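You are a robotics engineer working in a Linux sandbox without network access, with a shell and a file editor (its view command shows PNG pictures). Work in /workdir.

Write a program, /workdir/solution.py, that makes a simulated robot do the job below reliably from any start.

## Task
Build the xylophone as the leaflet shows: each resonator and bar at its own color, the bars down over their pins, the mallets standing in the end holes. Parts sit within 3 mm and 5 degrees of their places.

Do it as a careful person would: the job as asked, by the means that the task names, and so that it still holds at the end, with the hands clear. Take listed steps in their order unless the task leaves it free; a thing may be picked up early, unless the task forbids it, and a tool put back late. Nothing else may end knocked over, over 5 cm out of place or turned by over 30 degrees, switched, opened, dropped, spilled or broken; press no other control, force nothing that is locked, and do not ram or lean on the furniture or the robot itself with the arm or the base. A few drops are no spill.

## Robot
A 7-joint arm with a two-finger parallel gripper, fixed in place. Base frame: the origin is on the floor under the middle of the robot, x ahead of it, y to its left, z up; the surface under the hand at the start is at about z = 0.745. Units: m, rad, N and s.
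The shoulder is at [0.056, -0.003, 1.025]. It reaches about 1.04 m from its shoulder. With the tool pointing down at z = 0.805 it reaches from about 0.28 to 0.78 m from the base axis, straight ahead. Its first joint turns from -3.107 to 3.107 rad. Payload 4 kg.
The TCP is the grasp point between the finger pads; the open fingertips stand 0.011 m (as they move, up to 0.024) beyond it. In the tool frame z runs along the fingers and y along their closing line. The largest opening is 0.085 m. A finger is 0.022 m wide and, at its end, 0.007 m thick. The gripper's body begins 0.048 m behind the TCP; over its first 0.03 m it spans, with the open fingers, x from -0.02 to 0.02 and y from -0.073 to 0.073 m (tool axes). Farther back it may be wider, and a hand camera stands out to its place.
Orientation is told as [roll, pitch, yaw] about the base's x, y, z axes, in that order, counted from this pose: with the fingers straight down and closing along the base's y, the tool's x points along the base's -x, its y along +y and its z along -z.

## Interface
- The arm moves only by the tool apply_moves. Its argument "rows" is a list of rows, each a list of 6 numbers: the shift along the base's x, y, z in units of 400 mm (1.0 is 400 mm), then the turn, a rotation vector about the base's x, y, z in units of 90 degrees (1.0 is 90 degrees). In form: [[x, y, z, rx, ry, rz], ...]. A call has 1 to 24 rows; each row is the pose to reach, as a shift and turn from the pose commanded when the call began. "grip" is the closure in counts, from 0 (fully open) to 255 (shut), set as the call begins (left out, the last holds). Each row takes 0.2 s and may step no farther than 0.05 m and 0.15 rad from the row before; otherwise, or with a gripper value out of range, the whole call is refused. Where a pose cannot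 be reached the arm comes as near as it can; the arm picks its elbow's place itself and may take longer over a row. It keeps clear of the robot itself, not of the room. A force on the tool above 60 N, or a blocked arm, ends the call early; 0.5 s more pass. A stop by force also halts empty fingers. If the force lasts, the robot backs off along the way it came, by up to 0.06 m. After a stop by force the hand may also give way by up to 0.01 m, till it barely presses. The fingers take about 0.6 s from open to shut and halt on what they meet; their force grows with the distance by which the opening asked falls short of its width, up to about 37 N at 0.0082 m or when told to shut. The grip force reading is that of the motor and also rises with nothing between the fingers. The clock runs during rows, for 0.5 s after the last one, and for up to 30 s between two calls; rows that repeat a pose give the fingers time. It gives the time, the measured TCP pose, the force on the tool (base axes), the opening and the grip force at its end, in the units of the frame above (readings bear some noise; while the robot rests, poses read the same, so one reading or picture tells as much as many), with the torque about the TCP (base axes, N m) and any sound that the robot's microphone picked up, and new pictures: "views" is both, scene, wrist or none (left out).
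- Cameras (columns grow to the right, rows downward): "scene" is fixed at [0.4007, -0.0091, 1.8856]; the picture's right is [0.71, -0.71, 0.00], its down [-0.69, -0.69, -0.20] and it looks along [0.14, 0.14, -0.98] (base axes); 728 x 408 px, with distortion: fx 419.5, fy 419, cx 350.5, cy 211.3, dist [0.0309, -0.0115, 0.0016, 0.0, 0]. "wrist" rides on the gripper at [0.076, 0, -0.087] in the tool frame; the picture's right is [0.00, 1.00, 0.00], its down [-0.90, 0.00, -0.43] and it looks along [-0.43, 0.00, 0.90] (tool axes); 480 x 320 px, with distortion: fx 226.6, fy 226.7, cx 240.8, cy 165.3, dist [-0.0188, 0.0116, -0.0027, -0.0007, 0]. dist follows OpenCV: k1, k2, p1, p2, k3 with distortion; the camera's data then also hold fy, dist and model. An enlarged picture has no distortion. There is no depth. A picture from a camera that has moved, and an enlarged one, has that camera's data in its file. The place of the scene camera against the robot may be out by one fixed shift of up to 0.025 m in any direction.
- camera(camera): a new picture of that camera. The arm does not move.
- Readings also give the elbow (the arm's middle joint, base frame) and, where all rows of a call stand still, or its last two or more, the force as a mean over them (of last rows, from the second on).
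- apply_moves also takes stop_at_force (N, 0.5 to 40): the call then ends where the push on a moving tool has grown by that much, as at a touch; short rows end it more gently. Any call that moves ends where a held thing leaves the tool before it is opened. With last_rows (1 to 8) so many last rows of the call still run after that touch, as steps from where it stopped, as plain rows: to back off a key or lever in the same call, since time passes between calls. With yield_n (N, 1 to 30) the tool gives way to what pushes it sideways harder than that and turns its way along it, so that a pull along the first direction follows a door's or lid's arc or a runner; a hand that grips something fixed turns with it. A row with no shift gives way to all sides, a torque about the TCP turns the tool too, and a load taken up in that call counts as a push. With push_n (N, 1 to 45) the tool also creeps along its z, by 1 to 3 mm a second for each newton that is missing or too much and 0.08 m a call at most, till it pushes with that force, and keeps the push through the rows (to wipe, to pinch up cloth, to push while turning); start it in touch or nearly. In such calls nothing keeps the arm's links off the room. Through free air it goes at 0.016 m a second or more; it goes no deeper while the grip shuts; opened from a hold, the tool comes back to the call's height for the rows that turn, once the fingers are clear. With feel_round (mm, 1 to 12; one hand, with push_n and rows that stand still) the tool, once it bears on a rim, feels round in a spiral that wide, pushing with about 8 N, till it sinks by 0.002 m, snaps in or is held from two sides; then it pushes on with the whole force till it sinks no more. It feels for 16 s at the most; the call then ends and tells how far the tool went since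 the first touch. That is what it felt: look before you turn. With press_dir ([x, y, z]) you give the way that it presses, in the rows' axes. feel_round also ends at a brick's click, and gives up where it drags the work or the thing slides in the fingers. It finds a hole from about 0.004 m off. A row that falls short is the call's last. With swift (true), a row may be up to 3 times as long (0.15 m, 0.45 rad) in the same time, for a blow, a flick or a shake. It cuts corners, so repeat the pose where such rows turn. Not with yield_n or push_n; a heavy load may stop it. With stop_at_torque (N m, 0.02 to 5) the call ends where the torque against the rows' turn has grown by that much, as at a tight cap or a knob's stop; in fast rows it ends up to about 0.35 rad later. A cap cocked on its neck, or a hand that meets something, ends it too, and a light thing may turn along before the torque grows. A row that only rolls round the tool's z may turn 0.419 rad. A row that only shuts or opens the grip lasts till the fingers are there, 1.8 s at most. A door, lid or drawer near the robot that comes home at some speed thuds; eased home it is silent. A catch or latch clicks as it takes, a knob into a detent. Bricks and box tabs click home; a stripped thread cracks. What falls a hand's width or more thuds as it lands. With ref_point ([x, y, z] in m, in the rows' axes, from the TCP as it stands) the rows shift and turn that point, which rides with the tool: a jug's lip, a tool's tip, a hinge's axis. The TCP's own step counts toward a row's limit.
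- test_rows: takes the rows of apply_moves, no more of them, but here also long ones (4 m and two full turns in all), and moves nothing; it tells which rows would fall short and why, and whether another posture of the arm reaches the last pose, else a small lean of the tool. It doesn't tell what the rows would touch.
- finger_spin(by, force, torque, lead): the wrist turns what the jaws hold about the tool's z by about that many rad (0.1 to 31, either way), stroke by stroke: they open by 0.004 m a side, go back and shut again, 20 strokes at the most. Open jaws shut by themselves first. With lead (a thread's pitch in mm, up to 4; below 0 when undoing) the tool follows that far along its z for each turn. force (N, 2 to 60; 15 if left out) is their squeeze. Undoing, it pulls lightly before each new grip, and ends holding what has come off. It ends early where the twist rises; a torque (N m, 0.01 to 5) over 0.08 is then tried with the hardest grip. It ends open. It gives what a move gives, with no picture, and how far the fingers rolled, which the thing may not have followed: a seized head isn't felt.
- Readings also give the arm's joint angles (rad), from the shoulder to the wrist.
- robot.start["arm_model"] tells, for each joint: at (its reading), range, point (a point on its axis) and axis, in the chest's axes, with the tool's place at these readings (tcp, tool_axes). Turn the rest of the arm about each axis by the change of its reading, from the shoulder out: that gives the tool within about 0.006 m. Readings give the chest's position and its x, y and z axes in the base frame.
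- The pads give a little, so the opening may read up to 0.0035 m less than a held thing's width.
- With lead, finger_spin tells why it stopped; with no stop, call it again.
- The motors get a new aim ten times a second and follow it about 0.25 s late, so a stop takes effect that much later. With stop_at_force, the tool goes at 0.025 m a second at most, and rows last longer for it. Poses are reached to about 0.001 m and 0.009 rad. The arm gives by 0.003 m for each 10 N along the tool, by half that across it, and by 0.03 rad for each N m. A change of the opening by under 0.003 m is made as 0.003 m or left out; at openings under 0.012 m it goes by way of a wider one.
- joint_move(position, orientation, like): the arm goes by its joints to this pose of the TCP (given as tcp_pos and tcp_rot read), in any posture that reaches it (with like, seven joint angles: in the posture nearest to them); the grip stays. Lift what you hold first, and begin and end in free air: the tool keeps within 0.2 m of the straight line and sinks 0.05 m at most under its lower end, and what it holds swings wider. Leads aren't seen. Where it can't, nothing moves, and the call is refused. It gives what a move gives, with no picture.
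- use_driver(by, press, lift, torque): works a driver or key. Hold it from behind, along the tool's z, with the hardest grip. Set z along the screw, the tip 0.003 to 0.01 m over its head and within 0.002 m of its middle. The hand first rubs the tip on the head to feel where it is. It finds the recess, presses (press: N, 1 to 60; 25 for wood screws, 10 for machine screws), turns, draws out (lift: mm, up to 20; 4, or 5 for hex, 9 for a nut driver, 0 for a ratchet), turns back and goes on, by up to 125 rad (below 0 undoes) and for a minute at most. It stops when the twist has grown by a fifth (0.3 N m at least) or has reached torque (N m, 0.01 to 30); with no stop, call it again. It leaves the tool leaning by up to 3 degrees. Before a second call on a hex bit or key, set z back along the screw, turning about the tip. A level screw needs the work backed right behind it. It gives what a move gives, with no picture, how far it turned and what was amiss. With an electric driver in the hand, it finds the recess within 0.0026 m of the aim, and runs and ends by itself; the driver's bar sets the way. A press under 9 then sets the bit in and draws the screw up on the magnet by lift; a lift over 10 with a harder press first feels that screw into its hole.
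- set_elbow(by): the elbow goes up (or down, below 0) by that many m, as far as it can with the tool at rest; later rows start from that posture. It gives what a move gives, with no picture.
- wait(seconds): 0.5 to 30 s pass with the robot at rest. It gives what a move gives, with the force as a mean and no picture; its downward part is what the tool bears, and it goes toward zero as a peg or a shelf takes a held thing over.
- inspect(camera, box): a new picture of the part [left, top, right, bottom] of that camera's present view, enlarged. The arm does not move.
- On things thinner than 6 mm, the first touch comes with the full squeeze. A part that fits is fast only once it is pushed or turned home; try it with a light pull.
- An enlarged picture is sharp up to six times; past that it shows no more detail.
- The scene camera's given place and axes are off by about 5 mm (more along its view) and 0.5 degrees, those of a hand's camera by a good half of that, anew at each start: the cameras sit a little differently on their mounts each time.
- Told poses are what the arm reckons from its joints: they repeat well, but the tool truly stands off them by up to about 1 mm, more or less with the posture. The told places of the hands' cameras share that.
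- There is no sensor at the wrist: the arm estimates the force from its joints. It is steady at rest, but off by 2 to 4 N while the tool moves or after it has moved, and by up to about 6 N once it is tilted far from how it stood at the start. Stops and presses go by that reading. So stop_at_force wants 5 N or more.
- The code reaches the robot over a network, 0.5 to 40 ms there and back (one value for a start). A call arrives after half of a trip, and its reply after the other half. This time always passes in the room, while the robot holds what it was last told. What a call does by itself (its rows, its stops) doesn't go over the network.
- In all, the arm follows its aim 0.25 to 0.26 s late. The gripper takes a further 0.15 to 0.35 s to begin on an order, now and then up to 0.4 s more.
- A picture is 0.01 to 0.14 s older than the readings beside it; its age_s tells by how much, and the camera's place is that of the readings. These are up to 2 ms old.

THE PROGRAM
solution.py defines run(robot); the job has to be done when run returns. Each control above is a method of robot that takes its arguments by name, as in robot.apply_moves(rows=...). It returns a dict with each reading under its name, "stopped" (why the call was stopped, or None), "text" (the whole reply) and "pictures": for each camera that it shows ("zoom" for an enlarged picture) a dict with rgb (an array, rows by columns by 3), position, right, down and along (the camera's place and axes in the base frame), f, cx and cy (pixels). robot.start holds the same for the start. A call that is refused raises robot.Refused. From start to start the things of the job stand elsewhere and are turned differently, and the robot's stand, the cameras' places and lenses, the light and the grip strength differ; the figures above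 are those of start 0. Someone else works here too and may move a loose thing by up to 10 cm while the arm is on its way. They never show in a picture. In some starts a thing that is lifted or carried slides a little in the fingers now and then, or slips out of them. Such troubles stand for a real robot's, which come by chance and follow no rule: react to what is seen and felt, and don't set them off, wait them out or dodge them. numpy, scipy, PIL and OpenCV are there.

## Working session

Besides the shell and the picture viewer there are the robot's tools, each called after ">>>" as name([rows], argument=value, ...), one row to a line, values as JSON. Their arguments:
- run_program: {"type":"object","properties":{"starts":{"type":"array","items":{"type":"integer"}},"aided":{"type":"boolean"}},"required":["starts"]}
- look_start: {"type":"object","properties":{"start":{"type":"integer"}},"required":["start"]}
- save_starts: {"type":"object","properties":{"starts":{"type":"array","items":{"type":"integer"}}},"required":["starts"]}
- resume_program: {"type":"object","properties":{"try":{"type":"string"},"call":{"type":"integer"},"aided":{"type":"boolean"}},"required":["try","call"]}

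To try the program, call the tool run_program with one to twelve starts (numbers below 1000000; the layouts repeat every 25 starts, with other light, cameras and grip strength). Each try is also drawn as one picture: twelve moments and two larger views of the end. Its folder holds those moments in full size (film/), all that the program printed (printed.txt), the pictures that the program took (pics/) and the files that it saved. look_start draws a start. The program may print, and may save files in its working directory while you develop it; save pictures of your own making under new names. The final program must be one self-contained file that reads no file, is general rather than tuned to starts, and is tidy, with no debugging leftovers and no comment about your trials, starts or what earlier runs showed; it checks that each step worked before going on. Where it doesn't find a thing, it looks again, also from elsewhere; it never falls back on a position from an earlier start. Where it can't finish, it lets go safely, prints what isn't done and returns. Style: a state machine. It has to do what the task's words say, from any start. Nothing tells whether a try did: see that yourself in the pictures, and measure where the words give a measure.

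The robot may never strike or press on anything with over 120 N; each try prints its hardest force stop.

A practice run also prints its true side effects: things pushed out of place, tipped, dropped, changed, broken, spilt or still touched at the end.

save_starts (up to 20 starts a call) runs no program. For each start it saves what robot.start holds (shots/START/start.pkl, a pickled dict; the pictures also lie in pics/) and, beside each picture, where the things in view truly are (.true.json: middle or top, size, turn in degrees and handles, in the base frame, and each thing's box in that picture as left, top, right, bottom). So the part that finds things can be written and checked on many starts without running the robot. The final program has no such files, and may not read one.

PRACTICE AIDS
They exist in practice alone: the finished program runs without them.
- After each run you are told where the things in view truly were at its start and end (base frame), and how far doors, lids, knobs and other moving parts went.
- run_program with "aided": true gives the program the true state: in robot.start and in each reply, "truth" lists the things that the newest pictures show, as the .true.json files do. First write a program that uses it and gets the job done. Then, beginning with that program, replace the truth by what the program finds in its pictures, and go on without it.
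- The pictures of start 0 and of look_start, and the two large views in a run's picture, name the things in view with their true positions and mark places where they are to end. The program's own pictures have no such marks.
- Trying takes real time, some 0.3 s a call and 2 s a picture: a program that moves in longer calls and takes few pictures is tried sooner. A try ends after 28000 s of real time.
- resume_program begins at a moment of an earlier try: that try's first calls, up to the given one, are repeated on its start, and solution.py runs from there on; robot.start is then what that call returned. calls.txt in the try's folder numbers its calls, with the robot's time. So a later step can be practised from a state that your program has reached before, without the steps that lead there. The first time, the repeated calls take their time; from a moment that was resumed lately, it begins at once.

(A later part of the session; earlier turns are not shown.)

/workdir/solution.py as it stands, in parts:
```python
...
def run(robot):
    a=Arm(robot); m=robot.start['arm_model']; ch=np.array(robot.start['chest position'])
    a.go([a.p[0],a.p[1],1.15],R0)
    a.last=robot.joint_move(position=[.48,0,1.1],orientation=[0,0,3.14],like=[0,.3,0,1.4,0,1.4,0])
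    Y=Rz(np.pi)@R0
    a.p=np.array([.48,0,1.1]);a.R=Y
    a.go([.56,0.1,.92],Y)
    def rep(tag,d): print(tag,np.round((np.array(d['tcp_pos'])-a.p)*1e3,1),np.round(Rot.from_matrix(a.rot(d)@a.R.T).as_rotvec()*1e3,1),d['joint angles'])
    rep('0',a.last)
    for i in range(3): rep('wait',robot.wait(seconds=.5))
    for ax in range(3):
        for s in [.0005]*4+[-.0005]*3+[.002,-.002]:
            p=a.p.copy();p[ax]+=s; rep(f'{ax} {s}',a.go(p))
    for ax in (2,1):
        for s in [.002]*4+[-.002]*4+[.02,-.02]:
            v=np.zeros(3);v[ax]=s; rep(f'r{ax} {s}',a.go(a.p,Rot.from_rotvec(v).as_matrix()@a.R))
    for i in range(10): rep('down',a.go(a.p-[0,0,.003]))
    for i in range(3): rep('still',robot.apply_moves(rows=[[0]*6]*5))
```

```bash
cd /workdir; cat runs/008*/printed.txt
```

```text
0 [ 0.4  0.  -0.4] [-4.   5.  -6.6] [0.19, 0.588, -0.009, 1.464, 0.009, 1.094, -0.208]
wait [0.2 0.  0.2] [-2.   3.  -6.6] [0.188, 0.586, -0.01, 1.466, 0.007, 1.093, -0.208]
wait [0.2 0.  0.1] [-2.   3.  -6.6] [0.188, 0.586, -0.01, 1.466, 0.007, 1.093, -0.208]
wait [0.2 0.  0.1] [-2.   3.  -6.6] [0.188, 0.586, -0.01, 1.466, 0.007, 1.093, -0.208]
0 0.0005 [-0.3  0.   0.1] [-2.   3.  -6.6] [0.188, 0.586, -0.01, 1.466, 0.007, 1.093, -0.208]
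0 0.0005 [ 0.4 -0.3  0. ] [-2.   3.  -6.6] [0.188, 0.588, -0.01, 1.463, 0.007, 1.094, -0.206]
0 0.0005 [-0.2 -0.2 -0.1] [-2.   3.  -6.6] [0.188, 0.588, -0.01, 1.463, 0.007, 1.094, -0.206]
0 0.0005 [ 0.4 -0.3  0.2] [-2.   3.  -6.6] [0.188, 0.592, -0.01, 1.459, 0.007, 1.096, -0.206]
0 -0.0005 [-0.5 -0.2  0.3] [-2.   3.  -6.6] [0.188, 0.588, -0.01, 1.463, 0.007, 1.094, -0.206]
0 -0.0005 [ 0.2 -0.2  0.4] [-2.   3.  -6.6] [0.188, 0.588, -0.01, 1.463, 0.007, 1.094, -0.206]
0 -0.0005 [-0.2 -0.3  0. ] [-2.   3.  -6.6] [0.188, 0.586, -0.01, 1.466, 0.007, 1.093, -0.208]
0 0.002 [-0.1 -0.4  0. ] [-2.   3.  -6.6] [0.188, 0.592, -0.01, 1.457, 0.007, 1.096, -0.206]
0 -0.002 [-0.3 -0.3  0.1] [-2.   3.  -6.6] [0.188, 0.586, -0.01, 1.466, 0.007, 1.093, -0.208]
1 0.0005 [0.  0.3 0.2] [-2.   3.  -6.6] [0.19, 0.586, -0.01, 1.464, 0.007, 1.093, -0.209]
1 0.0005 [ 0.  -0.3  0. ] [-2.   3.  -6.6] [0.19, 0.586, -0.01, 1.464, 0.007, 1.093, -0.209]
1 0.0005 [0.  0.2 0.1] [-2.   3.  -6.6] [0.192, 0.588, -0.01, 1.464, 0.007, 1.094, -0.211]
1 0.0005 [-0.1 -0.4 -0.1] [-2.   3.  -6.6] [0.192, 0.588, -0.01, 1.464, 0.007, 1.093, -0.211]
1 -0.0005 [-0.1  0.1  0. ] [-2.   3.  -6.6] [0.192, 0.588, -0.01, 1.464, 0.007, 1.094, -0.211]
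1 -0.0005 [-0.1 -0.2  0. ] [-2.   3.  -6.6] [0.19, 0.586, -0.01, 1.466, 0.007, 1.093, -0.209]
1 -0.0005 [0.  0.4 0.2] [-2.   3.  -6.6] [0.19, 0.586, -0.01, 1.466, 0.007, 1.093, -0.209]
1 0.002 [0.1 0.3 0.2] [-2.   3.  -6.6] [0.195, 0.588, -0.01, 1.463, 0.009, 1.094, -0.213]
1 -0.002 [ 0.   0.  -0.1] [-2.   3.  -6.6] [0.19, 0.586, -0.01, 1.466, 0.007, 1.093, -0.209]
2 0.0005 [ 0.   0.1 -0.4] [-2.   3.  -6.6] [0.19, 0.586, -0.01, 1.464, 0.007, 1.093, -0.209]
2 0.0005 [-0.1  0.2  0.1] [-2.   3.  -6.6] [0.19, 0.586, -0.01, 1.463, 0.007, 1.096, -0.209]
2 0.0005 [-0.1  0.2 -0.5] [-2.   3.  -6.6] [0.19, 0.586, -0.01, 1.463, 0.007, 1.096, -0.209]
2 0.0005 [0.1 0.2 0.2] [-2.   3.  -6.6] [0.19, 0.585, -0.01, 1.461, 0.007, 1.1, -0.209]
2 -0.0005 [ 0.   0.2 -0.5] [-2.   3.  -6.6] [0.19, 0.586, -0.01, 1.463, 0.007, 1.096, -0.209]
2 -0.0005 [0.  0.2 0.1] [-2.   3.  -6.6] [0.19, 0.586, -0.01, 1.463, 0.007, 1.096, -0.209]
2 -0.0005 [-0.1  0.3 -0.5] [-2.   3.  -6.6] [0.19, 0.586, -0.01, 1.464, 0.007, 1.094, -0.209]
2 0.002 [0.  0.4 0.1] [-2.   3.  -6.6] [0.19, 0.585, -0.01, 1.461, 0.007, 1.1, -0.209]
2 -0.002 [-0.1  0.1 -0.3] [-2.   3.  -6.6] [0.19, 0.588, -0.01, 1.464, 0.007, 1.094, -0.209]
r2 0.002 [0.  0.1 0. ] [-2.   3.  -0.4] [0.188, 0.586, -0.012, 1.464, 0.009, 1.094, -0.201]
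r2 0.002 [-0.1  0.1 -0.1] [-2.   3.  -2.4] [0.188, 0.588, -0.012, 1.464, 0.009, 1.094, -0.201]
r2 0.002 [-0.1  0.1 -0.1] [-2.   3.  -4.4] [0.188, 0.588, -0.012, 1.464, 0.009, 1.094, -0.201]
r2 0.002 [-0.1  0.1 -0.1] [-2.   3.  -6.4] [0.188, 0.588, -0.012, 1.464, 0.009, 1.094, -0.201]
r2 -0.002 [-0.1  0.1 -0.1] [-2.   3.  -4.4] [0.188, 0.588, -0.012, 1.464, 0.009, 1.094, -0.201]
r2 -0.002 [-0.1  0.1 -0.1] [-2.   3.  -2.4] [0.188, 0.588, -0.012, 1.464, 0.009, 1.094, -0.201]
r2 -0.002 [-0.1  0.1 -0.1] [-2.   3.  -0.4] [0.188, 0.588, -0.012, 1.464, 0.009, 1.094, -0.201]
r2 -0.002 [-0.1  0.1 -0.1] [-2.   3.   1.6] [0.188, 0.588, -0.012, 1.464, 0.009, 1.094, -0.201]
r2 0.02 [-0.1  0.1 -0.1] [-2.1  4.   0.6] [0.187, 0.588, -0.017, 1.464, 0.012, 1.094, -0.185]
r2 -0.02 [-0.1  0.1 -0.1] [-2.   3.   1.6] [0.188, 0.588, -0.012, 1.464, 0.009, 1.094, -0.201]
r1 0.002 [-0.1  0.1 -0.1] [-2.   1.   3.6] [0.188, 0.588, -0.012, 1.464, 0.009, 1.094, -0.201]
r1 0.002 [-0.1  0.1 -0.1] [-2.  -1.   3.6] [0.188, 0.588, -0.012, 1.464, 0.009, 1.094, -0.201]
r1 0.002 [-0.1  0.  -0.1] [-2.  -3.   1.6] [0.188, 0.588, -0.012, 1.464, 0.009, 1.094, -0.201]
r1 0.002 [-0.1  0.1 -0.1] [-2.  -5.   3.6] [0.188, 0.588, -0.012, 1.464, 0.009, 1.094, -0.201]
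r1 -0.002 [-0.1  0.1 -0.1] [-2.  -3.   3.6] [0.188, 0.588, -0.012, 1.464, 0.009, 1.094, -0.201]
r1 -0.002 [-0.1  0.1 -0.1] [-2.  -1.   3.6] [0.188, 0.588, -0.012, 1.464, 0.009, 1.094, -0.201]
r1 -0.002 [-0.1  0.  -0.1] [-2.   1.   1.6] [0.188, 0.588, -0.012, 1.464, 0.009, 1.094, -0.201]
r1 -0.002 [-0.1  0.1 -0.1] [-2.   3.   3.6] [0.188, 0.588, -0.012, 1.464, 0.009, 1.094, -0.201]
r1 0.02 [ 0.   0.1 -0.1] [-2.   1.   3.6] [0.185, 0.599, -0.014, 1.443, 0.005, 1.121, -0.197]
r1 -0.02 [ 0.  -0.2  0.4] [-2.   3.   3.6] [0.188, 0.586, -0.012, 1.464, 0.009, 1.096, -0.201]
down [-0.1  0.   0.1] [-2.   5.   1.6] [0.188, 0.59, -0.012, 1.468, 0.009, 1.089, -0.201]
down [ 0.1  0.  -0.4] [-2.   5.   1.6] [0.188, 0.595, -0.012, 1.473, 0.009, 1.079, -0.201]
down [ 0.5  0.1 -0.2] [-2.   3.   1.6] [0.188, 0.599, -0.012, 1.477, 0.009, 1.072, -0.201]
down [-0.2  0.1 -0.3] [-2.   5.   1.6] [0.188, 0.6, -0.012, 1.484, 0.009, 1.063, -0.201]
down [ 0.   0.2 -0.2] [-2.   5.   1.6] [0.188, 0.604, -0.012, 1.485, 0.009, 1.056, -0.201]
down [-0.1  0.1 -0.1] [-2.   5.   1.6] [0.188, 0.607, -0.012, 1.491, 0.009, 1.047, -0.201]
down [-0.1  0.  -0.5] [-2.   5.   1.6] [0.188, 0.613, -0.012, 1.496, 0.009, 1.038, -0.201]
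down [ 0.1  0.1 -0.5] [-2.   5.   1.6] [0.188, 0.616, -0.012, 1.499, 0.009, 1.031, -0.201]
down [ 0.   0.3 -0.6] [-2.   5.   1.6] [0.188, 0.621, -0.012, 1.503, 0.009, 1.025, -0.201]
down [0.2 0.  0.4] [-2.   5.   1.6] [0.188, 0.623, -0.012, 1.504, 0.009, 1.018, -0.201]
still [0.3 0.  0.6] [-2.   3.   1.6] [0.188, 0.623, -0.012, 1.504, 0.009, 1.018, -0.201]
still [0.3 0.  0.5] [-2.   3.   1.6] [0.188, 0.623, -0.012, 1.504, 0.009, 1.018, -0.201]
still [0.3 0.  0.5] [-2.   3.   1.6] [0.188, 0.623, -0.012, 1.504, 0.009, 1.018, -0.201]
```

```bash
mkdir -p /workdir/dev/src; cd /workdir/dev; cat > src/10_base.py <<'EOF'
"""Builds the xylophone as its leaflet shows: resonators, pin rails, bars, mallets.

Every part is found in the hand camera's pictures by fitting a model of its edges. It is
looked at again just before it is gripped, measured in the fingers, lowered onto its place
under a force limit and checked there.
"""
from dataclasses import dataclass, field

import cv2
import numpy as np
from scipy.ndimage import gaussian_filter1d
from scipy.optimize import least_squares
from scipy.spatial.transform import Rotation

MM = 1e-3
DEG = np.pi / 180
EX, EY, EZ = np.eye(3)

# ---------------------------------------------------------------- the kit (m)
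# The frame's axes lie in the middle of its deck: x from red to pink, y to the back, z up.
TABLE_Z = 0.745
TRAY_HEIGHT = 0.010
DECK_HEIGHT = 0.085
DECK_Z = TABLE_Z + DECK_HEIGHT
DECK_HALF = (0.162, 0.056)
FRAME_HALF = (0.195, 0.066)
NOTE_X = (np.arange(8) - 3.5) * 0.040
MARK_HALF, MARK_Y = (0.0127, 0.0046), 0.0245
SOCKET_RADIUS = 0.0132
DOWEL_X, DOWEL_HEIGHT, RAIL_Y = 0.159, 0.012, 0.043
END_HOLE_X, END_HOLE_RADIUS = 0.180, 0.0045

COLOURS = ("red", "orange", "yellow", "green", "teal", "blue", "purple", "pink")
PAINT = np.array([(200, 48, 45), (250, 125, 42), (235, 185, 50), (70, 125, 52),
                  (45, 135, 122), (52, 72, 138), (112, 55, 128), (245, 130, 152)])
WOOD = (205, 130, 68)

# ---------------------------------------------------------------- the robot (m)
SHOULDER = np.array([0.058, 0.0, 1.025])
WRIST_TO_TCP = 0.310
REACH = (0.27, 0.722)


# ================================================================ geometry
def turn(axis, angle=1.0):
    return Rotation.from_rotvec(np.asarray(axis, float) * angle).as_matrix()


def rotvec(R):
    return Rotation.from_matrix(R).as_rotvec()


def unit(v):
    return v / np.maximum(np.linalg.norm(v, axis=-1, keepdims=True), 1e-12)


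def wrap(angle):
    return (angle + np.pi) % (2 * np.pi) - np.pi


def bearing(v):
    return np.arctan2(v[1], v[0])


def level(angle):
    return np.array([np.cos(angle), np.sin(angle), 0.0])


def swing(a, b):
    """The least rotation that takes direction a to direction b."""
    axis = np.cross(a, b)
    return turn(unit(axis), np.arctan2(np.linalg.norm(axis), np.dot(a, b)))


class Pose:
    """A rigid transform; `pose @ other` chains poses or maps rows of points."""

    def __init__(self, t=(0, 0, 0), R=np.eye(3)):
        self.t, self.R = np.array(t, float), np.array(R, float)

    def __matmul__(self, other):
        if isinstance(other, Pose):
            return Pose(self.R @ other.t + self.t, self.R @ other.R)
        return np.asarray(other) @ self.R.T + self.t

    @property
    def inv(self):
        return Pose(-self.t @ self.R, self.R.T)

    @property
    def yaw(self):
        return bearing(self.R[:, 0])

    @property
    def tilt(self):
        return np.arccos(np.clip(self.R[2, 2], -1, 1))

    def shifted(self, by):
        return Pose(self.t + by, self.R)

    def nudged(self, step):
        """Shifted by step[:3] and turned by step[3:], both in its own axes."""
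        return self @ Pose(step[:3], turn(step[3:]))


def flat(position, yaw=0.0):
    return Pose(position, turn(EZ, yaw))


def down(heading, lean=(0, 0, 0)):
    """Tool axes: fingers down, the camera's side toward `heading`, then turned by `lean`."""
    return turn(lean) @ turn(EZ, heading) @ np.diag([1.0, -1.0, -1.0])


def heading_and_lean(pose):
    """Undoes `down`; the heading is counted the way round that the wrist can take."""
    tip = swing(-EZ, pose.R[:, 2])
    ahead = bearing(wrist_of(pose) - SHOULDER)
    return ahead + wrap(bearing(tip.T @ pose.R[:, 0]) - ahead), rotvec(tip)


def wrist_of(tool):
    return tool.t - WRIST_TO_TCP * tool.R[:, 2]


def in_reach(tool, spare=0.0):
    arm = wrist_of(tool) - SHOULDER
    twist = abs(heading_and_lean(tool)[0] - bearing(arm))
    return REACH[0] + spare < np.linalg.norm(arm) < REACH[1] - spare and twist < 162 * DEG


def within_reach(tool):
    """The pose, drawn toward the shoulder or pushed from it as far as the arm needs."""
    arm = wrist_of(tool) - SHOULDER
    near, far = (np.sqrt(max(r * r - arm[2] ** 2, 0.05)) for r in REACH)
    span = np.hypot(*arm[:2])
    return tool.shifted(level(bearing(arm)) * (np.clip(span, near + 0.01, far - 0.005) - span))


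def between(a, b, step=0.04, twist=0.13):
    """Poses from a (left out) to b, close enough together to be rows."""
    (head_a, lean_a), (head_b, lean_b) = heading_and_lean(a), heading_and_lean(b)
    angle = abs(head_b - head_a) + np.linalg.norm(lean_b - lean_a)
    count = int(np.ceil(max(np.linalg.norm(b.t - a.t) / step, angle / twist, 1)))
    return [Pose(a.t + s * (b.t - a.t),
                 down(head_a + s * (head_b - head_a), lean_a + s * (lean_b - lean_a)))
            for s in np.arange(1, count + 1) / count]


@dataclass
class Box:
    pose: Pose
    half: np.ndarray

    @staticmethod
    def spanning(pose, low, high):
        low, high = np.array(low), np.array(high)
        return Box(pose @ Pose((low + high) / 2), np.abs(high - low) / 2)

    def distance(self, points):
        out = np.abs(self.pose.inv @ points) - self.half
        return np.linalg.norm(np.maximum(out, 0), axis=-1) + np.minimum(out.max(axis=-1), 0)

    def hides(self, eye, points):
        start = self.pose.inv @ eye
        ray = self.pose.inv @ points - start + 1e-12
        ends = np.stack([(-self.half - start) / ray, (self.half - start) / ray])
        enter, leave = ends.min(axis=0).max(axis=-1), ends.max(axis=0).min(axis=-1)
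        return (enter < leave) & (enter < 1) & (leave > 0)

    def surface(self, spacing):
        ticks = [np.linspace(-h, h, int(2 * h / spacing) + 2) for h in self.half]
        points = np.stack(np.meshgrid(*ticks), axis=-1).reshape(-1, 3)
        return self.pose @ points[np.any(np.abs(points) > self.half - 1e-9, axis=1)]


# ================================================================ the hand's shape
def tip_depth(gap):
    """How far the fingertips stand beyond the TCP."""
    return np.interp(gap, [0.015, 0.025, 0.031, 0.041, 0.052, 0.070, 0.085],
                     [0.024, 0.0237, 0.023, 0.022, 0.0204, 0.016, 0.0105])


def finger_boxes(tool, gap):
    tip, inner = tip_depth(gap), gap / 2
    shapes = [(0.011, inner, inner + 0.0075, tip - 0.038, tip),
              (0.009, inner + 0.007, inner + 0.017, tip - 0.045, tip - 0.014),
              (0.015, inner + 0.001, inner + 0.026, tip - 0.060, tip - 0.037),
              (0.020, 0.0, 0.053 + gap / 4, -0.085, min(tip - 0.060, -0.040))]
    return [Box.spanning(tool, (-x, side * y0, z0), (x, side * y1, z1))
            for side in (-1, 1) for x, y0, y1, z0, z1 in shapes]


# ================================================================ pictures
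def to_lab(rgb):
    return cv2.cvtColor(np.asarray(rgb, np.float32) / 255, cv2.COLOR_RGB2Lab)


def told_camera(picture):
    axes = np.column_stack([picture[name] for name in ("right", "down", "along")])
    return Pose(picture["position"], Rotation.from_matrix(axes).as_matrix())


class View:
    """A picture without distortion, with the true pose of its camera."""

    def __init__(self, picture, camera, tool=None, gap=0.0):
        self.rgb = picture["rgb"]
        self.lab = to_lab(self.rgb)
        self.f, self.centre = picture["f"], np.array([picture["cx"], picture["cy"]])
        self.camera, self.tool = camera, tool
        self.size = np.array(self.rgb.shape[1::-1])
        self.screens = finger_boxes(tool, gap) if tool else []

    def project(self, points):
        local = self.camera.inv @ points
        return self.f * local[..., :2] / np.maximum(local[..., 2:], 1e-3) + self.centre

    def on_level(self, pixel, z):
        ray = self.camera.R @ np.append((np.asarray(pixel) - self.centre) / self.f, 1)
        return self.camera.t + ray * (z - self.camera.t[2]) / ray[2]

    def sees(self, points, screens=(), border=3):
        pixels = self.project(points)
        seen = np.all((pixels > border) & (pixels < self.size - 1 - border), axis=-1)
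        for box in [*self.screens, *screens]:
            seen &= ~box.hides(self.camera.t, points)
        return seen

    def read(self, pixels, image=None):
        """Values of the image at a two-dimensional array of pixel positions."""
        return cv2.remap(self.lab if image is None else image, pixels.astype(np.float32), None,
                         cv2.INTER_LINEAR, borderMode=cv2.BORDER_REPLICATE)

    def pixel_size(self, point):
        return (self.camera.inv @ point)[2] / self.f


def grid_on(pose, half, step):
    """A grid of points on the xy plane of a pose; x runs along the rows."""
    x, y = (np.arange(-round(h / step), round(h / step) + 1) * step for h in half)
    return pose @ np.stack([*np.meshgrid(x, y), np.zeros((len(y), len(x)))], axis=-1)


# ================================================================ fitting models to edges
@dataclass
class Edges:
    """Points on the borders of even faces, with the way along and the way into the face."""
    points: np.ndarray
    along: np.ndarray
    inward: np.ndarray
    face: np.ndarray

    @staticmethod
    def of(points, along, inward, face):
        along, inward = (np.broadcast_to(v, points.shape) for v in (along, inward))
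        return Edges(points, along, inward, np.full(len(points), face))

    @staticmethod
    def joined(pieces):
        return Edges(*(np.concatenate(c) for c in zip(*(vars(p).values() for p in pieces))))

    def __getitem__(self, keep):
        return Edges(*(column[keep] for column in vars(self).values()))

    def placed(self, pose):
        return Edges(pose @ self.points, self.along @ pose.R.T, self.inward @ pose.R.T, self.face)


def line(a, b, inward, face, count):
    a, b = np.array(a, float), np.array(b, float)
    share = (np.arange(count)[:, None] + 0.5) / count
    return Edges.of(a + share * (b - a), unit(b - a), inward, face)


def oblong(centre, half, face, counts):
    pieces = []
    for side in (-1, 1):
        for along, across, long, wide, count in ((EX, EY, half[0], half[1], counts[0]),
                                                 (EY, EX, half[1], half[0], counts[1])):
            middle, reach = centre + side * wide * across, (long - 1 * MM) * along
            pieces.append(line(middle - reach, middle + reach, -side * across, face, count))
    return Edges.joined(pieces)


def circle(centre, radius, face, count, hole=False, span=(0, 2 * np.pi)):
    angle = span[0] + (np.arange(count) + 0.5) / count * (span[1] - span[0])
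    out = np.column_stack([np.cos(angle), np.sin(angle), np.zeros(count)])
    return Edges.of(centre + radius * out, np.cross(EZ, out), out if hole else -out, face)


def find_edges(view, edges, reach):
    """Looks across each edge for where its face's colour ends: places, normals, strengths."""
    at = view.project(edges.points)
    along = unit(view.project(edges.points + 0.1 * MM * edges.along) - at)
    normal = along[:, ::-1] * (1, -1)
    inside = view.project(edges.points + 0.1 * MM * edges.inward) - at
    normal *= np.where((normal * inside).sum(axis=1) > 0, -1, 1)[:, None]
    pad = 6
    offsets = np.arange(-np.ceil(2 * reach) - pad, np.ceil(2 * reach) + pad + 1) / 2
    across = at[:, None] + normal[:, None] * offsets[:, None]
    profile = sum(view.read(across + k * along[:, None]) for k in (-1, 0, 1)) / 3
    slope = 2 * np.linalg.norm(gaussian_filter1d(profile, 1.7, axis=1, order=1), axis=2)
    before = np.roll(profile, 4, axis=1)
    usual = np.zeros((len(at), 3))
    sample = len(offsets) // 2 - int(min(reach, 3)) - 4
    for face in np.unique(edges.face):
        usual[edges.face == face] = np.median(profile[edges.face == face, sample], axis=0)
    odd = np.linalg.norm((before - usual[:, None]) * (0.7, 1, 1), axis=2)
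    peak = (slope >= np.roll(slope, 1, axis=1)) & (slope > np.roll(slope, -1, axis=1))
    merit = peak * np.sqrt(slope) / (1 + (odd / 10) ** 2) / (1 + (offsets / reach) ** 2)
    rows, best = np.arange(len(at)), merit[:, pad:-pad].argmax(axis=1) + pad
    left, top, right = (slope[rows, best + k] for k in (-1, 0, 1))
    fine = np.clip((left - right) / (2 * np.minimum(left - 2 * top + right, -1e-6)), -0.5, 0.5)
    strength = np.clip((top - 0.8) / 2.0, 0, 1) * peak[rows, best] * (odd[rows, best] < 30)
    return at + normal * (offsets[best] + fine / 2)[:, None], normal, strength


@dataclass
class Fit:
    pose: Pose
    support: float = 0.0
    count: int = 0


def fit(views, model, start, sigma, reach, screens=()):
    """The pose near `start` at which the model's edges lie on those of the views.

    `model(eye)` gives the edges that show from a point in the model's axes; `sigma` is how far
    the start may be off, along and about its own axes.
    """
    sigma = np.maximum(np.array(sigma, float), 1e-7)
    step, support, count = np.zeros(6), 0.0, 0
    for search in (reach, reach / 2, reach / 4, 0.0):
        pose, found = start.nudged(step), []
        for view in views:
            edges = model(pose.inv @ view.camera.t)
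            edges = edges[view.sees(pose @ edges.points, screens, border=5)]
            if len(edges.points):
                world = edges.placed(pose)
                pixels = max(search / view.pixel_size(world.points.mean(axis=0)), 2.0)
                found.append((view, edges.points, pixels, *find_edges(view, world, pixels)))
        count = sum(len(entry[1]) for entry in found)
        if count < 8:
            return Fit(pose)
        strength = np.concatenate([entry[5] for entry in found])
        window = np.concatenate([np.full(len(entry[1]), entry[2]) for entry in found])

        def misses(trial):
            moved = start.nudged(trial)
            return np.concatenate([((view.project(moved @ points) - at) * normal).sum(axis=1)
                                   for view, points, _, at, normal, _ in found])

        for share in (0.6, 0.4, 0.25, 0.25):
            miss = misses(step)
            slopes = np.column_stack([(misses(step + 1e-5 * e) - miss) / 1e-5 for e in np.eye(6)])
            weight = strength / (1 + (miss / (share * window)) ** 2) ** 2 / (share * window) ** 2 / 4
            normal_matrix = slopes.T @ (slopes * weight[:, None]) + np.diag(sigma ** -2)
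            step = step - np.linalg.solve(normal_matrix, slopes.T @ (weight * miss) + step / sigma ** 2)
        support = float(np.mean(strength * (np.abs(misses(step)) < 1.0)))
    return Fit(start.nudged(step), support, count)


def leeway(shift, lift, tilt, spin):
    """A `sigma` for `fit`, from millimetres and degrees."""
    return np.r_[np.array([shift, shift, lift]) * MM, np.array([tilt, tilt, spin]) * DEG]
EOF
cat > src/20_arm.py <<'EOF'


# ================================================================ the arm
class Setback(Exception):
    """A step did not work out."""


class Arm:
    """Moves the tool, works the fingers and takes pictures."""

    def __init__(self, robot):
        self.robot = robot
        self.reading = robot.start
        self.aim = self.tool
        lens = robot.start["pictures"]["wrist"]
        self.lens = lens["f"], np.array([lens["cx"], lens["cy"]]), np.array(lens["rgb"].shape[1::-1])
        axes = Rotation.from_matrix(np.array(robot.start["arm_model"]["tool_axes"]).T).as_matrix()
        self.told_mount = Pose(self.tool.t, axes).inv @ told_camera(lens)
        self.mount = self.told_mount
        self.tracking = []

    @property
    def tool(self):
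        turned = Rotation.from_euler("xyz", self.reading["tcp_rot"]).as_matrix()
        return Pose(self.reading["tcp_pos"], turned @ down(np.pi))

    @property
    def gap(self):
        return self.reading["finger_gap"]

    def unfold(self, ahead):
        """Takes the posture with the elbow up and the wrist in the middle of its range."""
        self.follow(between(self.aim, self.aim.shifted(EZ * max(1.15 - self.aim.t[2], 0))))
        self.aim = Pose(SHOULDER * EX + 0.40 * level(ahead) + 1.12 * EZ, down(ahead))
        self.reading = self.robot.joint_move(position=self.aim.t.tolist(),
                                             orientation=[0, 0, float(wrap(ahead - np.pi))],
                                             like=[float(ahead), 0.2, 0, 1.4, 0, 1.5, 0])

    def follow(self, poses, gap=None, force=None):
        """Runs through the poses; False where a force or a joint's end stopped it."""
        options = {} if force is None else {"stop_at_force": force}
        if gap is not None:
            options["grip"] = int(np.clip(round((0.0852 - gap) / 0.000334), 0, 255))
        while poses:
            start = self.aim
            count = next((i for i, pose in enumerate(poses[:24])
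                          if np.linalg.norm(rotvec(pose.R @ start.R.T)) > 2.8), 24)
            batch, poses = poses[:count], poses[count:]
            rows = [[*(pose.t - start.t) / 0.4, *rotvec(pose.R @ start.R.T) / (np.pi / 2)]
                    for pose in batch]
            self.reading = self.robot.apply_moves(rows=np.array(rows).tolist(), **options)
            self.aim, tool = batch[-1], self.tool
            error = tool.t - self.aim.t
            twisted = np.linalg.norm(rotvec(tool.R @ self.aim.R.T)) > 0.03
            if self.reading["stopped"] or "out of reach" in self.reading["text"]:
                way = unit(self.aim.t - start.t)
                on_line = start.t + way * np.dot(tool.t - start.t, way)
                self.aim = Pose(on_line if np.linalg.norm(on_line - tool.t) < 2 * MM else tool.t,
                                tool.R if twisted else self.aim.R)
                return False
            if force is None:
                gain = 1.0 if np.linalg.norm(error) > 2 * MM else 0.2
                self.aim = Pose(self.aim.t + gain * error, tool.R if twisted else self.aim.R)
        return True

    def move(self, *targets, gap=None, step=0.04, settle=2):
        poses = [self.aim]
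        for target in targets:
            poses += between(poses[-1], target, step)
        if not self.follow(poses[1:] + poses[-1:] * settle, gap):
            raise Setback("the arm was stopped on its way")

    def creep(self, target, force=5.0, step=0.004):
        """Goes slowly to the target; False where it touched something before."""
        return self.follow(between(self.aim, target, step, twist=0.03), force=force)

    def grip(self, gap):
        self.follow([self.aim] * 4, gap)
        return self.gap

    def pixels_of(self, points, tool=None):
        f, centre, _ = self.lens
        local = ((tool or self.tool) @ self.mount).inv @ np.atleast_2d(points)
        return f * local[:, :2] / np.maximum(local[:, 2:], 1e-3) + centre

    def look(self, points=None, zoom=6.0):
        """A picture from the hand, enlarged as far as it still shows the points."""
        size = self.lens[2]
        low, high = np.zeros(2), size
        if points is not None:
            pixels = np.clip(self.pixels_of(points), 0, size)
            low, high = pixels.min(axis=0), pixels.max(axis=0)
        extent = size * min(max(((high - low + 8) / size).max(), 1 / zoom), 1.0)
        return self.look_through(np.clip((low + high - extent) / 2, 0, size - extent), extent)

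    def look_through(self, corner, extent):
        box = [int(round(v)) for v in (*corner, *(np.add(corner, extent)))]
        picture = self.robot.inspect(camera="wrist", box=box)["pictures"]["zoom"]
        tool = told_camera(picture) @ self.told_mount.inv
        return View(picture, tool @ self.mount, tool, self.gap)

    def look_ahead(self):
        """The largest picture that the fingers stay out of."""
        size = self.lens[2]
        return self.look_through((size[0] / 6, 0), size / 1.5)

    def look_from_above(self):
        rows, columns = self.robot.start["pictures"]["scene"]["rgb"].shape[:2]
        picture = self.robot.inspect(camera="scene", box=[0, 0, columns, rows])["pictures"]["zoom"]
        return View(picture, told_camera(picture))

    def vantage(self, point, heading, distance, lean=0.0):
        """A tool pose with the point in the middle of `look_ahead`, leaning as the reach needs."""
        outward = np.cross(level(bearing(point - SHOULDER)), EZ)
        for extra in np.arange(0, 40, 5) * DEG:
            R = turn(outward, extra) @ down(heading, np.cross(level(heading), EZ) * lean)
            sight = R @ turn(EY, -11 * DEG) @ EZ
            tool = Pose(point - distance * sight - R @ self.mount.t, R)
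            if np.linalg.norm(wrist_of(tool) - SHOULDER) < REACH[1]:
                break
        return within_reach(tool)
EOF
cat > src/30_frame.py <<'EOF'


# ================================================================ finding the frame
def mark_edges(notes=range(8)):
    return Edges.joined([oblong(np.array([NOTE_X[n], side * MARK_Y, 0]), MARK_HALF, n, (5, 2))
                         for n in notes for side in (-1, 1)])


def search_frame(view, around, half=0.45):
    """The best match of the deck's colour marks near a point: its score and the frame's pose."""
    step = 3 * MM
    ground = grid_on(flat([*around[:2], DECK_Z]), (half, half), step)
    chroma = view.read(view.project(ground))[..., 1:] * view.sees(ground)[..., None]
    chroma -= cv2.blur(chroma, (15, 15))
    local = grid_on(Pose(), (0.165, 0.165), step)
    paints = (to_lab([PAINT])[0] - to_lab([[WOOD]])[0])[:, 1:]
    best = (-1.0, None)
    for yaw in np.arange(0, 360, 3) * DEG:
        x, y, _ = np.moveaxis(flat((0, 0, 0), yaw).inv @ local, -1, 0)
        note = np.abs(x[..., None] - NOTE_X).argmin(axis=-1)
        painted = (np.abs(x - NOTE_X[note]) < MARK_HALF[0]) & (np.abs(np.abs(y) - MARK_Y) < MARK_HALF[1])
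        pattern = cv2.GaussianBlur(paints[note] * painted[..., None], (0, 0), 0.8)
        pattern -= cv2.blur(pattern, (15, 15))
        deck = ((np.abs(x) < DECK_HALF[0]) & (np.abs(y) < 0.045)).astype(np.float32)
        match = cv2.matchTemplate(chroma, pattern * deck[..., None], cv2.TM_CCORR)
        power = cv2.matchTemplate((chroma ** 2).sum(axis=2) + 4, deck, cv2.TM_CCORR)
        score = match / np.sqrt(power * (pattern ** 2 * deck[..., None]).sum())
        row, column = np.unravel_index(score.argmax(), score.shape)
        if score[row, column] > best[0]:
            middle = len(local) // 2
            best = (float(score[row, column]), flat(ground[row + middle, column + middle], yaw))
    return best


def calibrate(mount, tools, sightings, frame):
    """The camera's true mount and the frame's pose, from its pose in the camera at each tool pose."""
    corners = np.array([(x, y, 0) for x in (-0.14, 0.14) for y in (-0.03, 0.03)])

    def misses(x):
        true_mount, true_frame = mount.nudged(x[:6]), frame.nudged(np.r_[x[6:9], 0, 0, x[9]])
        gaps = [(tool @ true_mount @ seen) @ corners - true_frame @ corners
                for tool, seen in zip(tools, sightings)]
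        return np.r_[np.ravel(gaps) / (0.7 * MM), x[:3] / (4 * MM), x[3:6] / (0.6 * DEG),
                     (true_frame.t[2] - DECK_Z) / (1 * MM)]

    x = least_squares(misses, np.zeros(10), loss="soft_l1", x_scale=MM).x
    return mount.nudged(x[:6]), frame.nudged(np.r_[x[6:9], 0, 0, x[9]])
EOF
cat > src/t_collect.py <<'EOF'

import pickle
def run(robot):
    np.set_printoptions(precision=2,suppress=True)
    arm=Arm(robot)
    top=arm.look_from_above()
    s,F=search_frame(top,np.array([.35,0,0]),.8); print('scene',s,F.t,F.yaw/DEG)
    truth=[t for t in robot.start['truth'] if 'frame' in t['name']][0]; print(truth)
    F=flat([*truth['centre'][:2],DECK_Z],truth['yaw']*DEG)
    arm.unfold(bearing(F.t-SHOULDER))
    v=arm.look()
    s,F=search_frame(v,F.t); print('wrist',s,F.t,F.yaw/DEG)
    marks=mark_edges()
    r=fit([v],lambda e:marks,F,leeway(5,3,0,2),4*MM);F=r.pose; print(r.support,r.count)
    h=F.yaw+np.pi/2
    tools=[];seen=[]
    cs=F@np.array([(x,y,0) for x in (-.165,.165) for y in (-.04,.04)])
    for u,dh,lean in [(0,0,0),(0,80,0),(0,-80,0),(-.1,0,.3),(.1,0,.3)]:
        R=down(h+dh*DEG,F.R[:,0]*lean)
        arm.move(within_reach(Pose(F@np.array([u,0,0])-R[:,2]*(.135 if not lean else .15),R)),settle=4)
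        v=arm.look(cs)
        r=fit([v],lambda e:marks,F,leeway(5,3,0,2),5*MM)
        r=fit([v],lambda e:marks,r.pose,leeway(5,5,2,2),2*MM)
        print(u,dh,lean,r.support,r.count,r.pose.t*1e3,r.pose.yaw/DEG,v.f)
        tools.append(v.tool);seen.append(v.camera.inv@r.pose)
    arm.mount,F=calibrate(arm.mount,tools,seen,F)
    d=arm.told_mount.inv@arm.mount
    print('CAL',d.t*1e3,rotvec(d.R)/DEG,'F',F.t*1e3,F.yaw/DEG,truth['centre'],truth['yaw'])
    for t,s in zip(tools,seen): 
        e=F.inv@t@arm.mount@s; print('  ',e.t*1e3,rotvec(e.R)/DEG)
    views=[]
    arm.move(within_reach(arm.aim.shifted(EZ*.1)))
    for u,w,dh in [(-.33,-.07,90),(-.3,.06,0),(-.3,-.16,0),(0,-.14,0),(.3,-.16,0),(.33,.04,0),(.36,-.07,-90),(-.08,.16,0)]:
        p=F@np.array([u,w,-DECK_HEIGHT])
        arm.move(arm.vantage(p,h+dh*DEG,.44,8*DEG if w<.1 else 25*DEG))
        v=arm.look_ahead()
        views.append(dict(rgb=v.rgb,f=v.f,cx=v.centre[0],cy=v.centre[1],cam=(v.camera.t,v.camera.R),tool=(v.tool.t,v.tool.R)))
    pickle.dump(dict(views=views,F=(F.t,F.R),told=(arm.told_mount.t,arm.told_mount.R),mount=(arm.mount.t,arm.mount.R),truth=robot.start['truth']),open('survey.pkl','wb'))
EOF
cat src/10_base.py src/20_arm.py src/30_frame.py src/t_collect.py > ../solution.py
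```

```text
(no output)
```

>>> run_program(starts=[0,12], aided=true)

```text
start 0: the program ran to its end; ended at 58 s after 32 calls; force stops 0; side effects: none; picture: runs/009_start0/film.png
truly, at the start (base frame, m): xylophone frame middle [0.61, 0.06, 0.793], turned -83.0 degrees; red resonator middle [0.536, -0.263, 0.795], turned -90.0 degrees; red xylophone bar middle [0.537, 0.398, 0.761], turned -1.0 degrees; orange resonator middle [0.478, -0.207, 0.791], turned -90.0 degrees; orange xylophone bar middle [0.663, 0.389, 0.761], turned -1.0 degrees; yellow resonator middle [0.594, -0.263, 0.787], turned -90.0 degrees; yellow xylophone bar middle [0.411, 0.392, 0.761], turned -1.0 degrees; green resonator middle [0.42, -0.207, 0.785], turned -90.0 degrees; green xylophone bar middle [0.621, 0.397, 0.761], turned -1.0 degrees; teal resonator middle [0.478, -0.263, 0.781], turned -90.0 degrees; teal xylophone bar middle [0.495, 0.391, 0.761], turned -1.0 degrees; blue resonator middle [0.594, -0.207, 0.778], turned -90.0 degrees; blue xylophone bar middle [0.733, 0.448, 0.759], turned -172.0 degrees; purple resonator middle [0.42, -0.263, 0.776], turned -90.0 degrees; purple xylophone bar middle [0.579, 0.39, 0.761], turned -1.0 degrees; pink resonator middle [0.536, -0.207, 0.774], turned -90.0 degrees
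truly, at the end (base frame, m): xylophone frame middle [0.61, 0.06, 0.793], turned -83.0 degrees; red resonator middle [0.536, -0.263, 0.795], turned -90.0 degrees; red xylophone bar middle [0.537, 0.398, 0.761], turned -1.0 degrees; orange resonator middle [0.478, -0.207, 0.791], turned -90.0 degrees; orange xylophone bar middle [0.663, 0.389, 0.761], turned -1.0 degrees; yellow resonator middle [0.594, -0.263, 0.787], turned -90.0 degrees; yellow xylophone bar middle [0.411, 0.392, 0.761], turned -1.0 degrees; green resonator middle [0.42, -0.207, 0.785], turned -90.0 degrees; green xylophone bar middle [0.621, 0.397, 0.761], turned -1.0 degrees; teal resonator middle [0.478, -0.263, 0.781], turned -90.0 degrees; teal xylophone bar middle [0.495, 0.391, 0.761], turned -1.0 degrees; blue resonator middle [0.594, -0.207, 0.778], turned -90.0 degrees; blue xylophone bar middle [0.733, 0.448, 0.759], turned -172.0 degrees; purple resonator middle [0.42, -0.263, 0.776], turned -90.0 degrees; purple xylophone bar middle [0.579, 0.39, 0.761], turned -1.0 degrees; pink resonator middle [0.536, -0.207, 0.774], turned -90.0 degrees
scene 0.8592655658721924 [0.64 0.07 0.83] -84.00000000000003
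{'name': 'xylophone frame', 'centre': [0.61, 0.06, 0.793], 'size': [0.39, 0.132, 0.097], 'yaw': -83.0, 'tilt': 0, 'foot_top_z': [0.745, 0.842]}
wrist 0.4363771080970764 [0.61 0.06 0.83] -84.00000000000003
0.9272727370262146 110
0 0 0 1.0 224 [611.59  60.13 835.88] -82.71376776959939 303.4
0 80 0 1.0 194 [608.76  61.46 835.95] -82.7296683687725 268.8
0 -80 0 1.0 193 [610.42  56.6  835.9 ] -82.7421053715179 269.4
-0.1 0 0.3 1.0 220 [610.51  59.53 837.21] -82.78633076593691 351.4
0.1 0 0.3 0.9910714030265808 224 [609.42  59.65 836.06] -82.78442754830178 348.0
CAL [ 1.83 -0.57  6.08] [-0.13 -0.34  0.26] F [609.13  58.99 830.43] -83.10331184701501 [0.61, 0.06, 0.793] -83.0
   [-0.23 -0.03 -0.09] [0.13 0.04 0.01]
   [ 0.12  0.06 -0.03] [-0.2   0.08 -0.01]
   [ 0.05 -0.07 -0.09] [ 0.11  0.08 -0.02]
   [0.15 0.01 0.18] [0.18 0.02 0.01]
   [-0.11  0.03  0.08] [-0.16 -0.09  0.01]

start 12: the program ran to its end; ended at 56 s after 32 calls; force stops 0; side effects: none; picture: runs/009_start12/film.png
truly, at the start (base frame, m): xylophone frame middle [0.367, -0.435, 0.793], turned -135.0 degrees; red resonator middle [0.087, -0.607, 0.795], turned -134.0 degrees; red xylophone bar middle [0.555, -0.124, 0.761], turned -44.0 degrees; orange resonator middle [0.124, -0.46, 0.759], turned 140.0 degrees; orange xylophone bar middle [0.64, -0.217, 0.761], turned -44.0 degrees; yellow resonator middle [0.129, -0.647, 0.787], turned -134.0 degrees; yellow xylophone bar middle [0.459, -0.043, 0.761], turned -44.0 degrees; green resonator middle [0.044, -0.486, 0.785], turned -134.0 degrees; green xylophone bar middle [0.616, -0.183, 0.761], turned -44.0 degrees; teal resonator middle [0.046, -0.566, 0.781], turned -134.0 degrees; teal xylophone bar middle [0.519,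 -0.101, 0.761], turned -44.0 degrees; blue resonator middle [0.168, -0.607, 0.778], turned -134.0 degrees; blue xylophone bar middle [0.676, -0.241, 0.761], turned -44.0 degrees; purple resonator middle [0.005, -0.526, 0.776], turned -134.0 degrees; purple xylophone bar middle [0.58, -0.159, 0.761], turned -44.0 degrees; pink resonator middle [0.127, -0.567, 0.774], turned -134.0 degrees
truly, at the end (base frame, m): xylophone frame middle [0.367, -0.435, 0.793], turned -135.0 degrees; red resonator middle [0.087, -0.607, 0.795], turned -134.0 degrees; red xylophone bar middle [0.555, -0.124, 0.761], turned -44.0 degrees; orange resonator middle [0.124, -0.46, 0.759], turned 140.0 degrees; orange xylophone bar middle [0.64, -0.217, 0.761], turned -44.0 degrees; yellow resonator middle [0.129, -0.647, 0.787], turned -134.0 degrees; yellow xylophone bar middle [0.459, -0.043, 0.761], turned -44.0 degrees; green resonator middle [0.044, -0.486, 0.785], turned -134.0 degrees; green xylophone bar middle [0.616, -0.183, 0.761], turned -44.0 degrees; teal resonator middle [0.046, -0.566, 0.781], turned -134.0 degrees; teal xylophone bar middle [0.519, -0.101, 0.761], turned -44.0 degrees; blue resonator middle [0.168, -0.607, 0.778], turned -134.0 degrees; blue xylophone bar middle [0.676, -0.241, 0.761], turned -44.0 degrees; purple resonator middle [0.005, -0.526, 0.776], turned -134.0 degrees; purple xylophone bar middle [0.58, -0.159, 0.761], turned -44.0 degrees; pink resonator middle [0.127, -0.567, 0.774], turned -134.0 degrees
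scene 0.5652685761451721 [ 0.36 -0.41  0.83] -135.0
{'name': 'xylophone frame', 'centre': [0.367, -0.435, 0.793], 'size': [0.39, 0.132, 0.097], 'yaw': -135.0, 'tilt': 0, 'foot_top_z': [0.745, 0.842]}
wrist 0.5275461673736572 [ 0.33 -0.4   0.83] -135.0
0.4352662265300751 224
0 0 0 0.5075501799583435 224 [ 331.32 -400.03  827.35] -134.9131622158403 302.6
0 80 0 0.5139029622077942 196 [ 332.52 -402.05  827.06] -134.9678477399731 270.2
0 -80 0 0.5205488204956055 196 [ 333.32 -398.77  827.14] -134.98133105816308 269.4
-0.1 0 0.3 0.513165295124054 224 [ 332.35 -400.79  826.67] -134.9009802642738 349.0
0.1 0 0.3 0.5102060437202454 224 [ 332.28 -401.09  826.97] -134.95250010346234 348.2
CAL [-1.12  0.56 -3.54] [ 0.11  0.05 -0.04] F [ 333.2  -400.52  830.43] -134.89131812811968 [0.367, -0.435, 0.793] -135.0
   [ 0.05 -0.21  0.2 ] [0.21 0.   0.04]
   [-0.04 -0.05 -0.09] [ 0.02 -0.04 -0.02]
   [-0.05  0.01 -0.  ] [ 0.11  0.01 -0.03]
   [-0.11  0.12 -0.1 ] [-0.05  0.1   0.04]
   [0.15 0.13 0.04] [ 0.73 -0.18 -0.02]
```

```bash
cd /workdir/dev; python3 - <<'EOF'
s=open('src/t_collect.py').read()
a=s.index("    truth=[t"); b=s.index("    h=F.yaw")
s=s[:a]+'''    truth=[t for t in robot.start['truth'] if 'frame' in t['name']][0]
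    arm.unfold(bearing(F.t-SHOULDER) if s>.35 else 0)
    marks=mark_edges()
    for spot in [F.t]*(s>.35)+[SHOULDER*EX+.52*level(a*DEG)+DECK_Z*EZ for a in (0,-45,45)]:
        for k in range(2):
            arm.move(arm.vantage(spot,bearing(spot-SHOULDER),.34,10*DEG))
            v=arm.look()
            s,F=search_frame(v,spot)
            r=fit([v],lambda e:marks,F,leeway(5,5,0,2),4*MM);F=r.pose; print('wrist',s,r.support,r.count)
            if r.support>.8 and r.count>150 or s<.35: break
            spot=F.t
        if r.support>.8 and r.count>150: break
'''+s[b:]
s=s.replace("def run(robot):\n","LOG=open('log.txt','w')\nimport builtins\ndef print(*a): builtins.print(*a,file=LOG,flush=True)\ndef run(robot):\n")
open('src/t_collect.py','w').write(s)
EOF
cat src/10_base.py src/20_arm.py src/30_frame.py src/t_collect.py > ../solution.py
```

```text
(no output)
```

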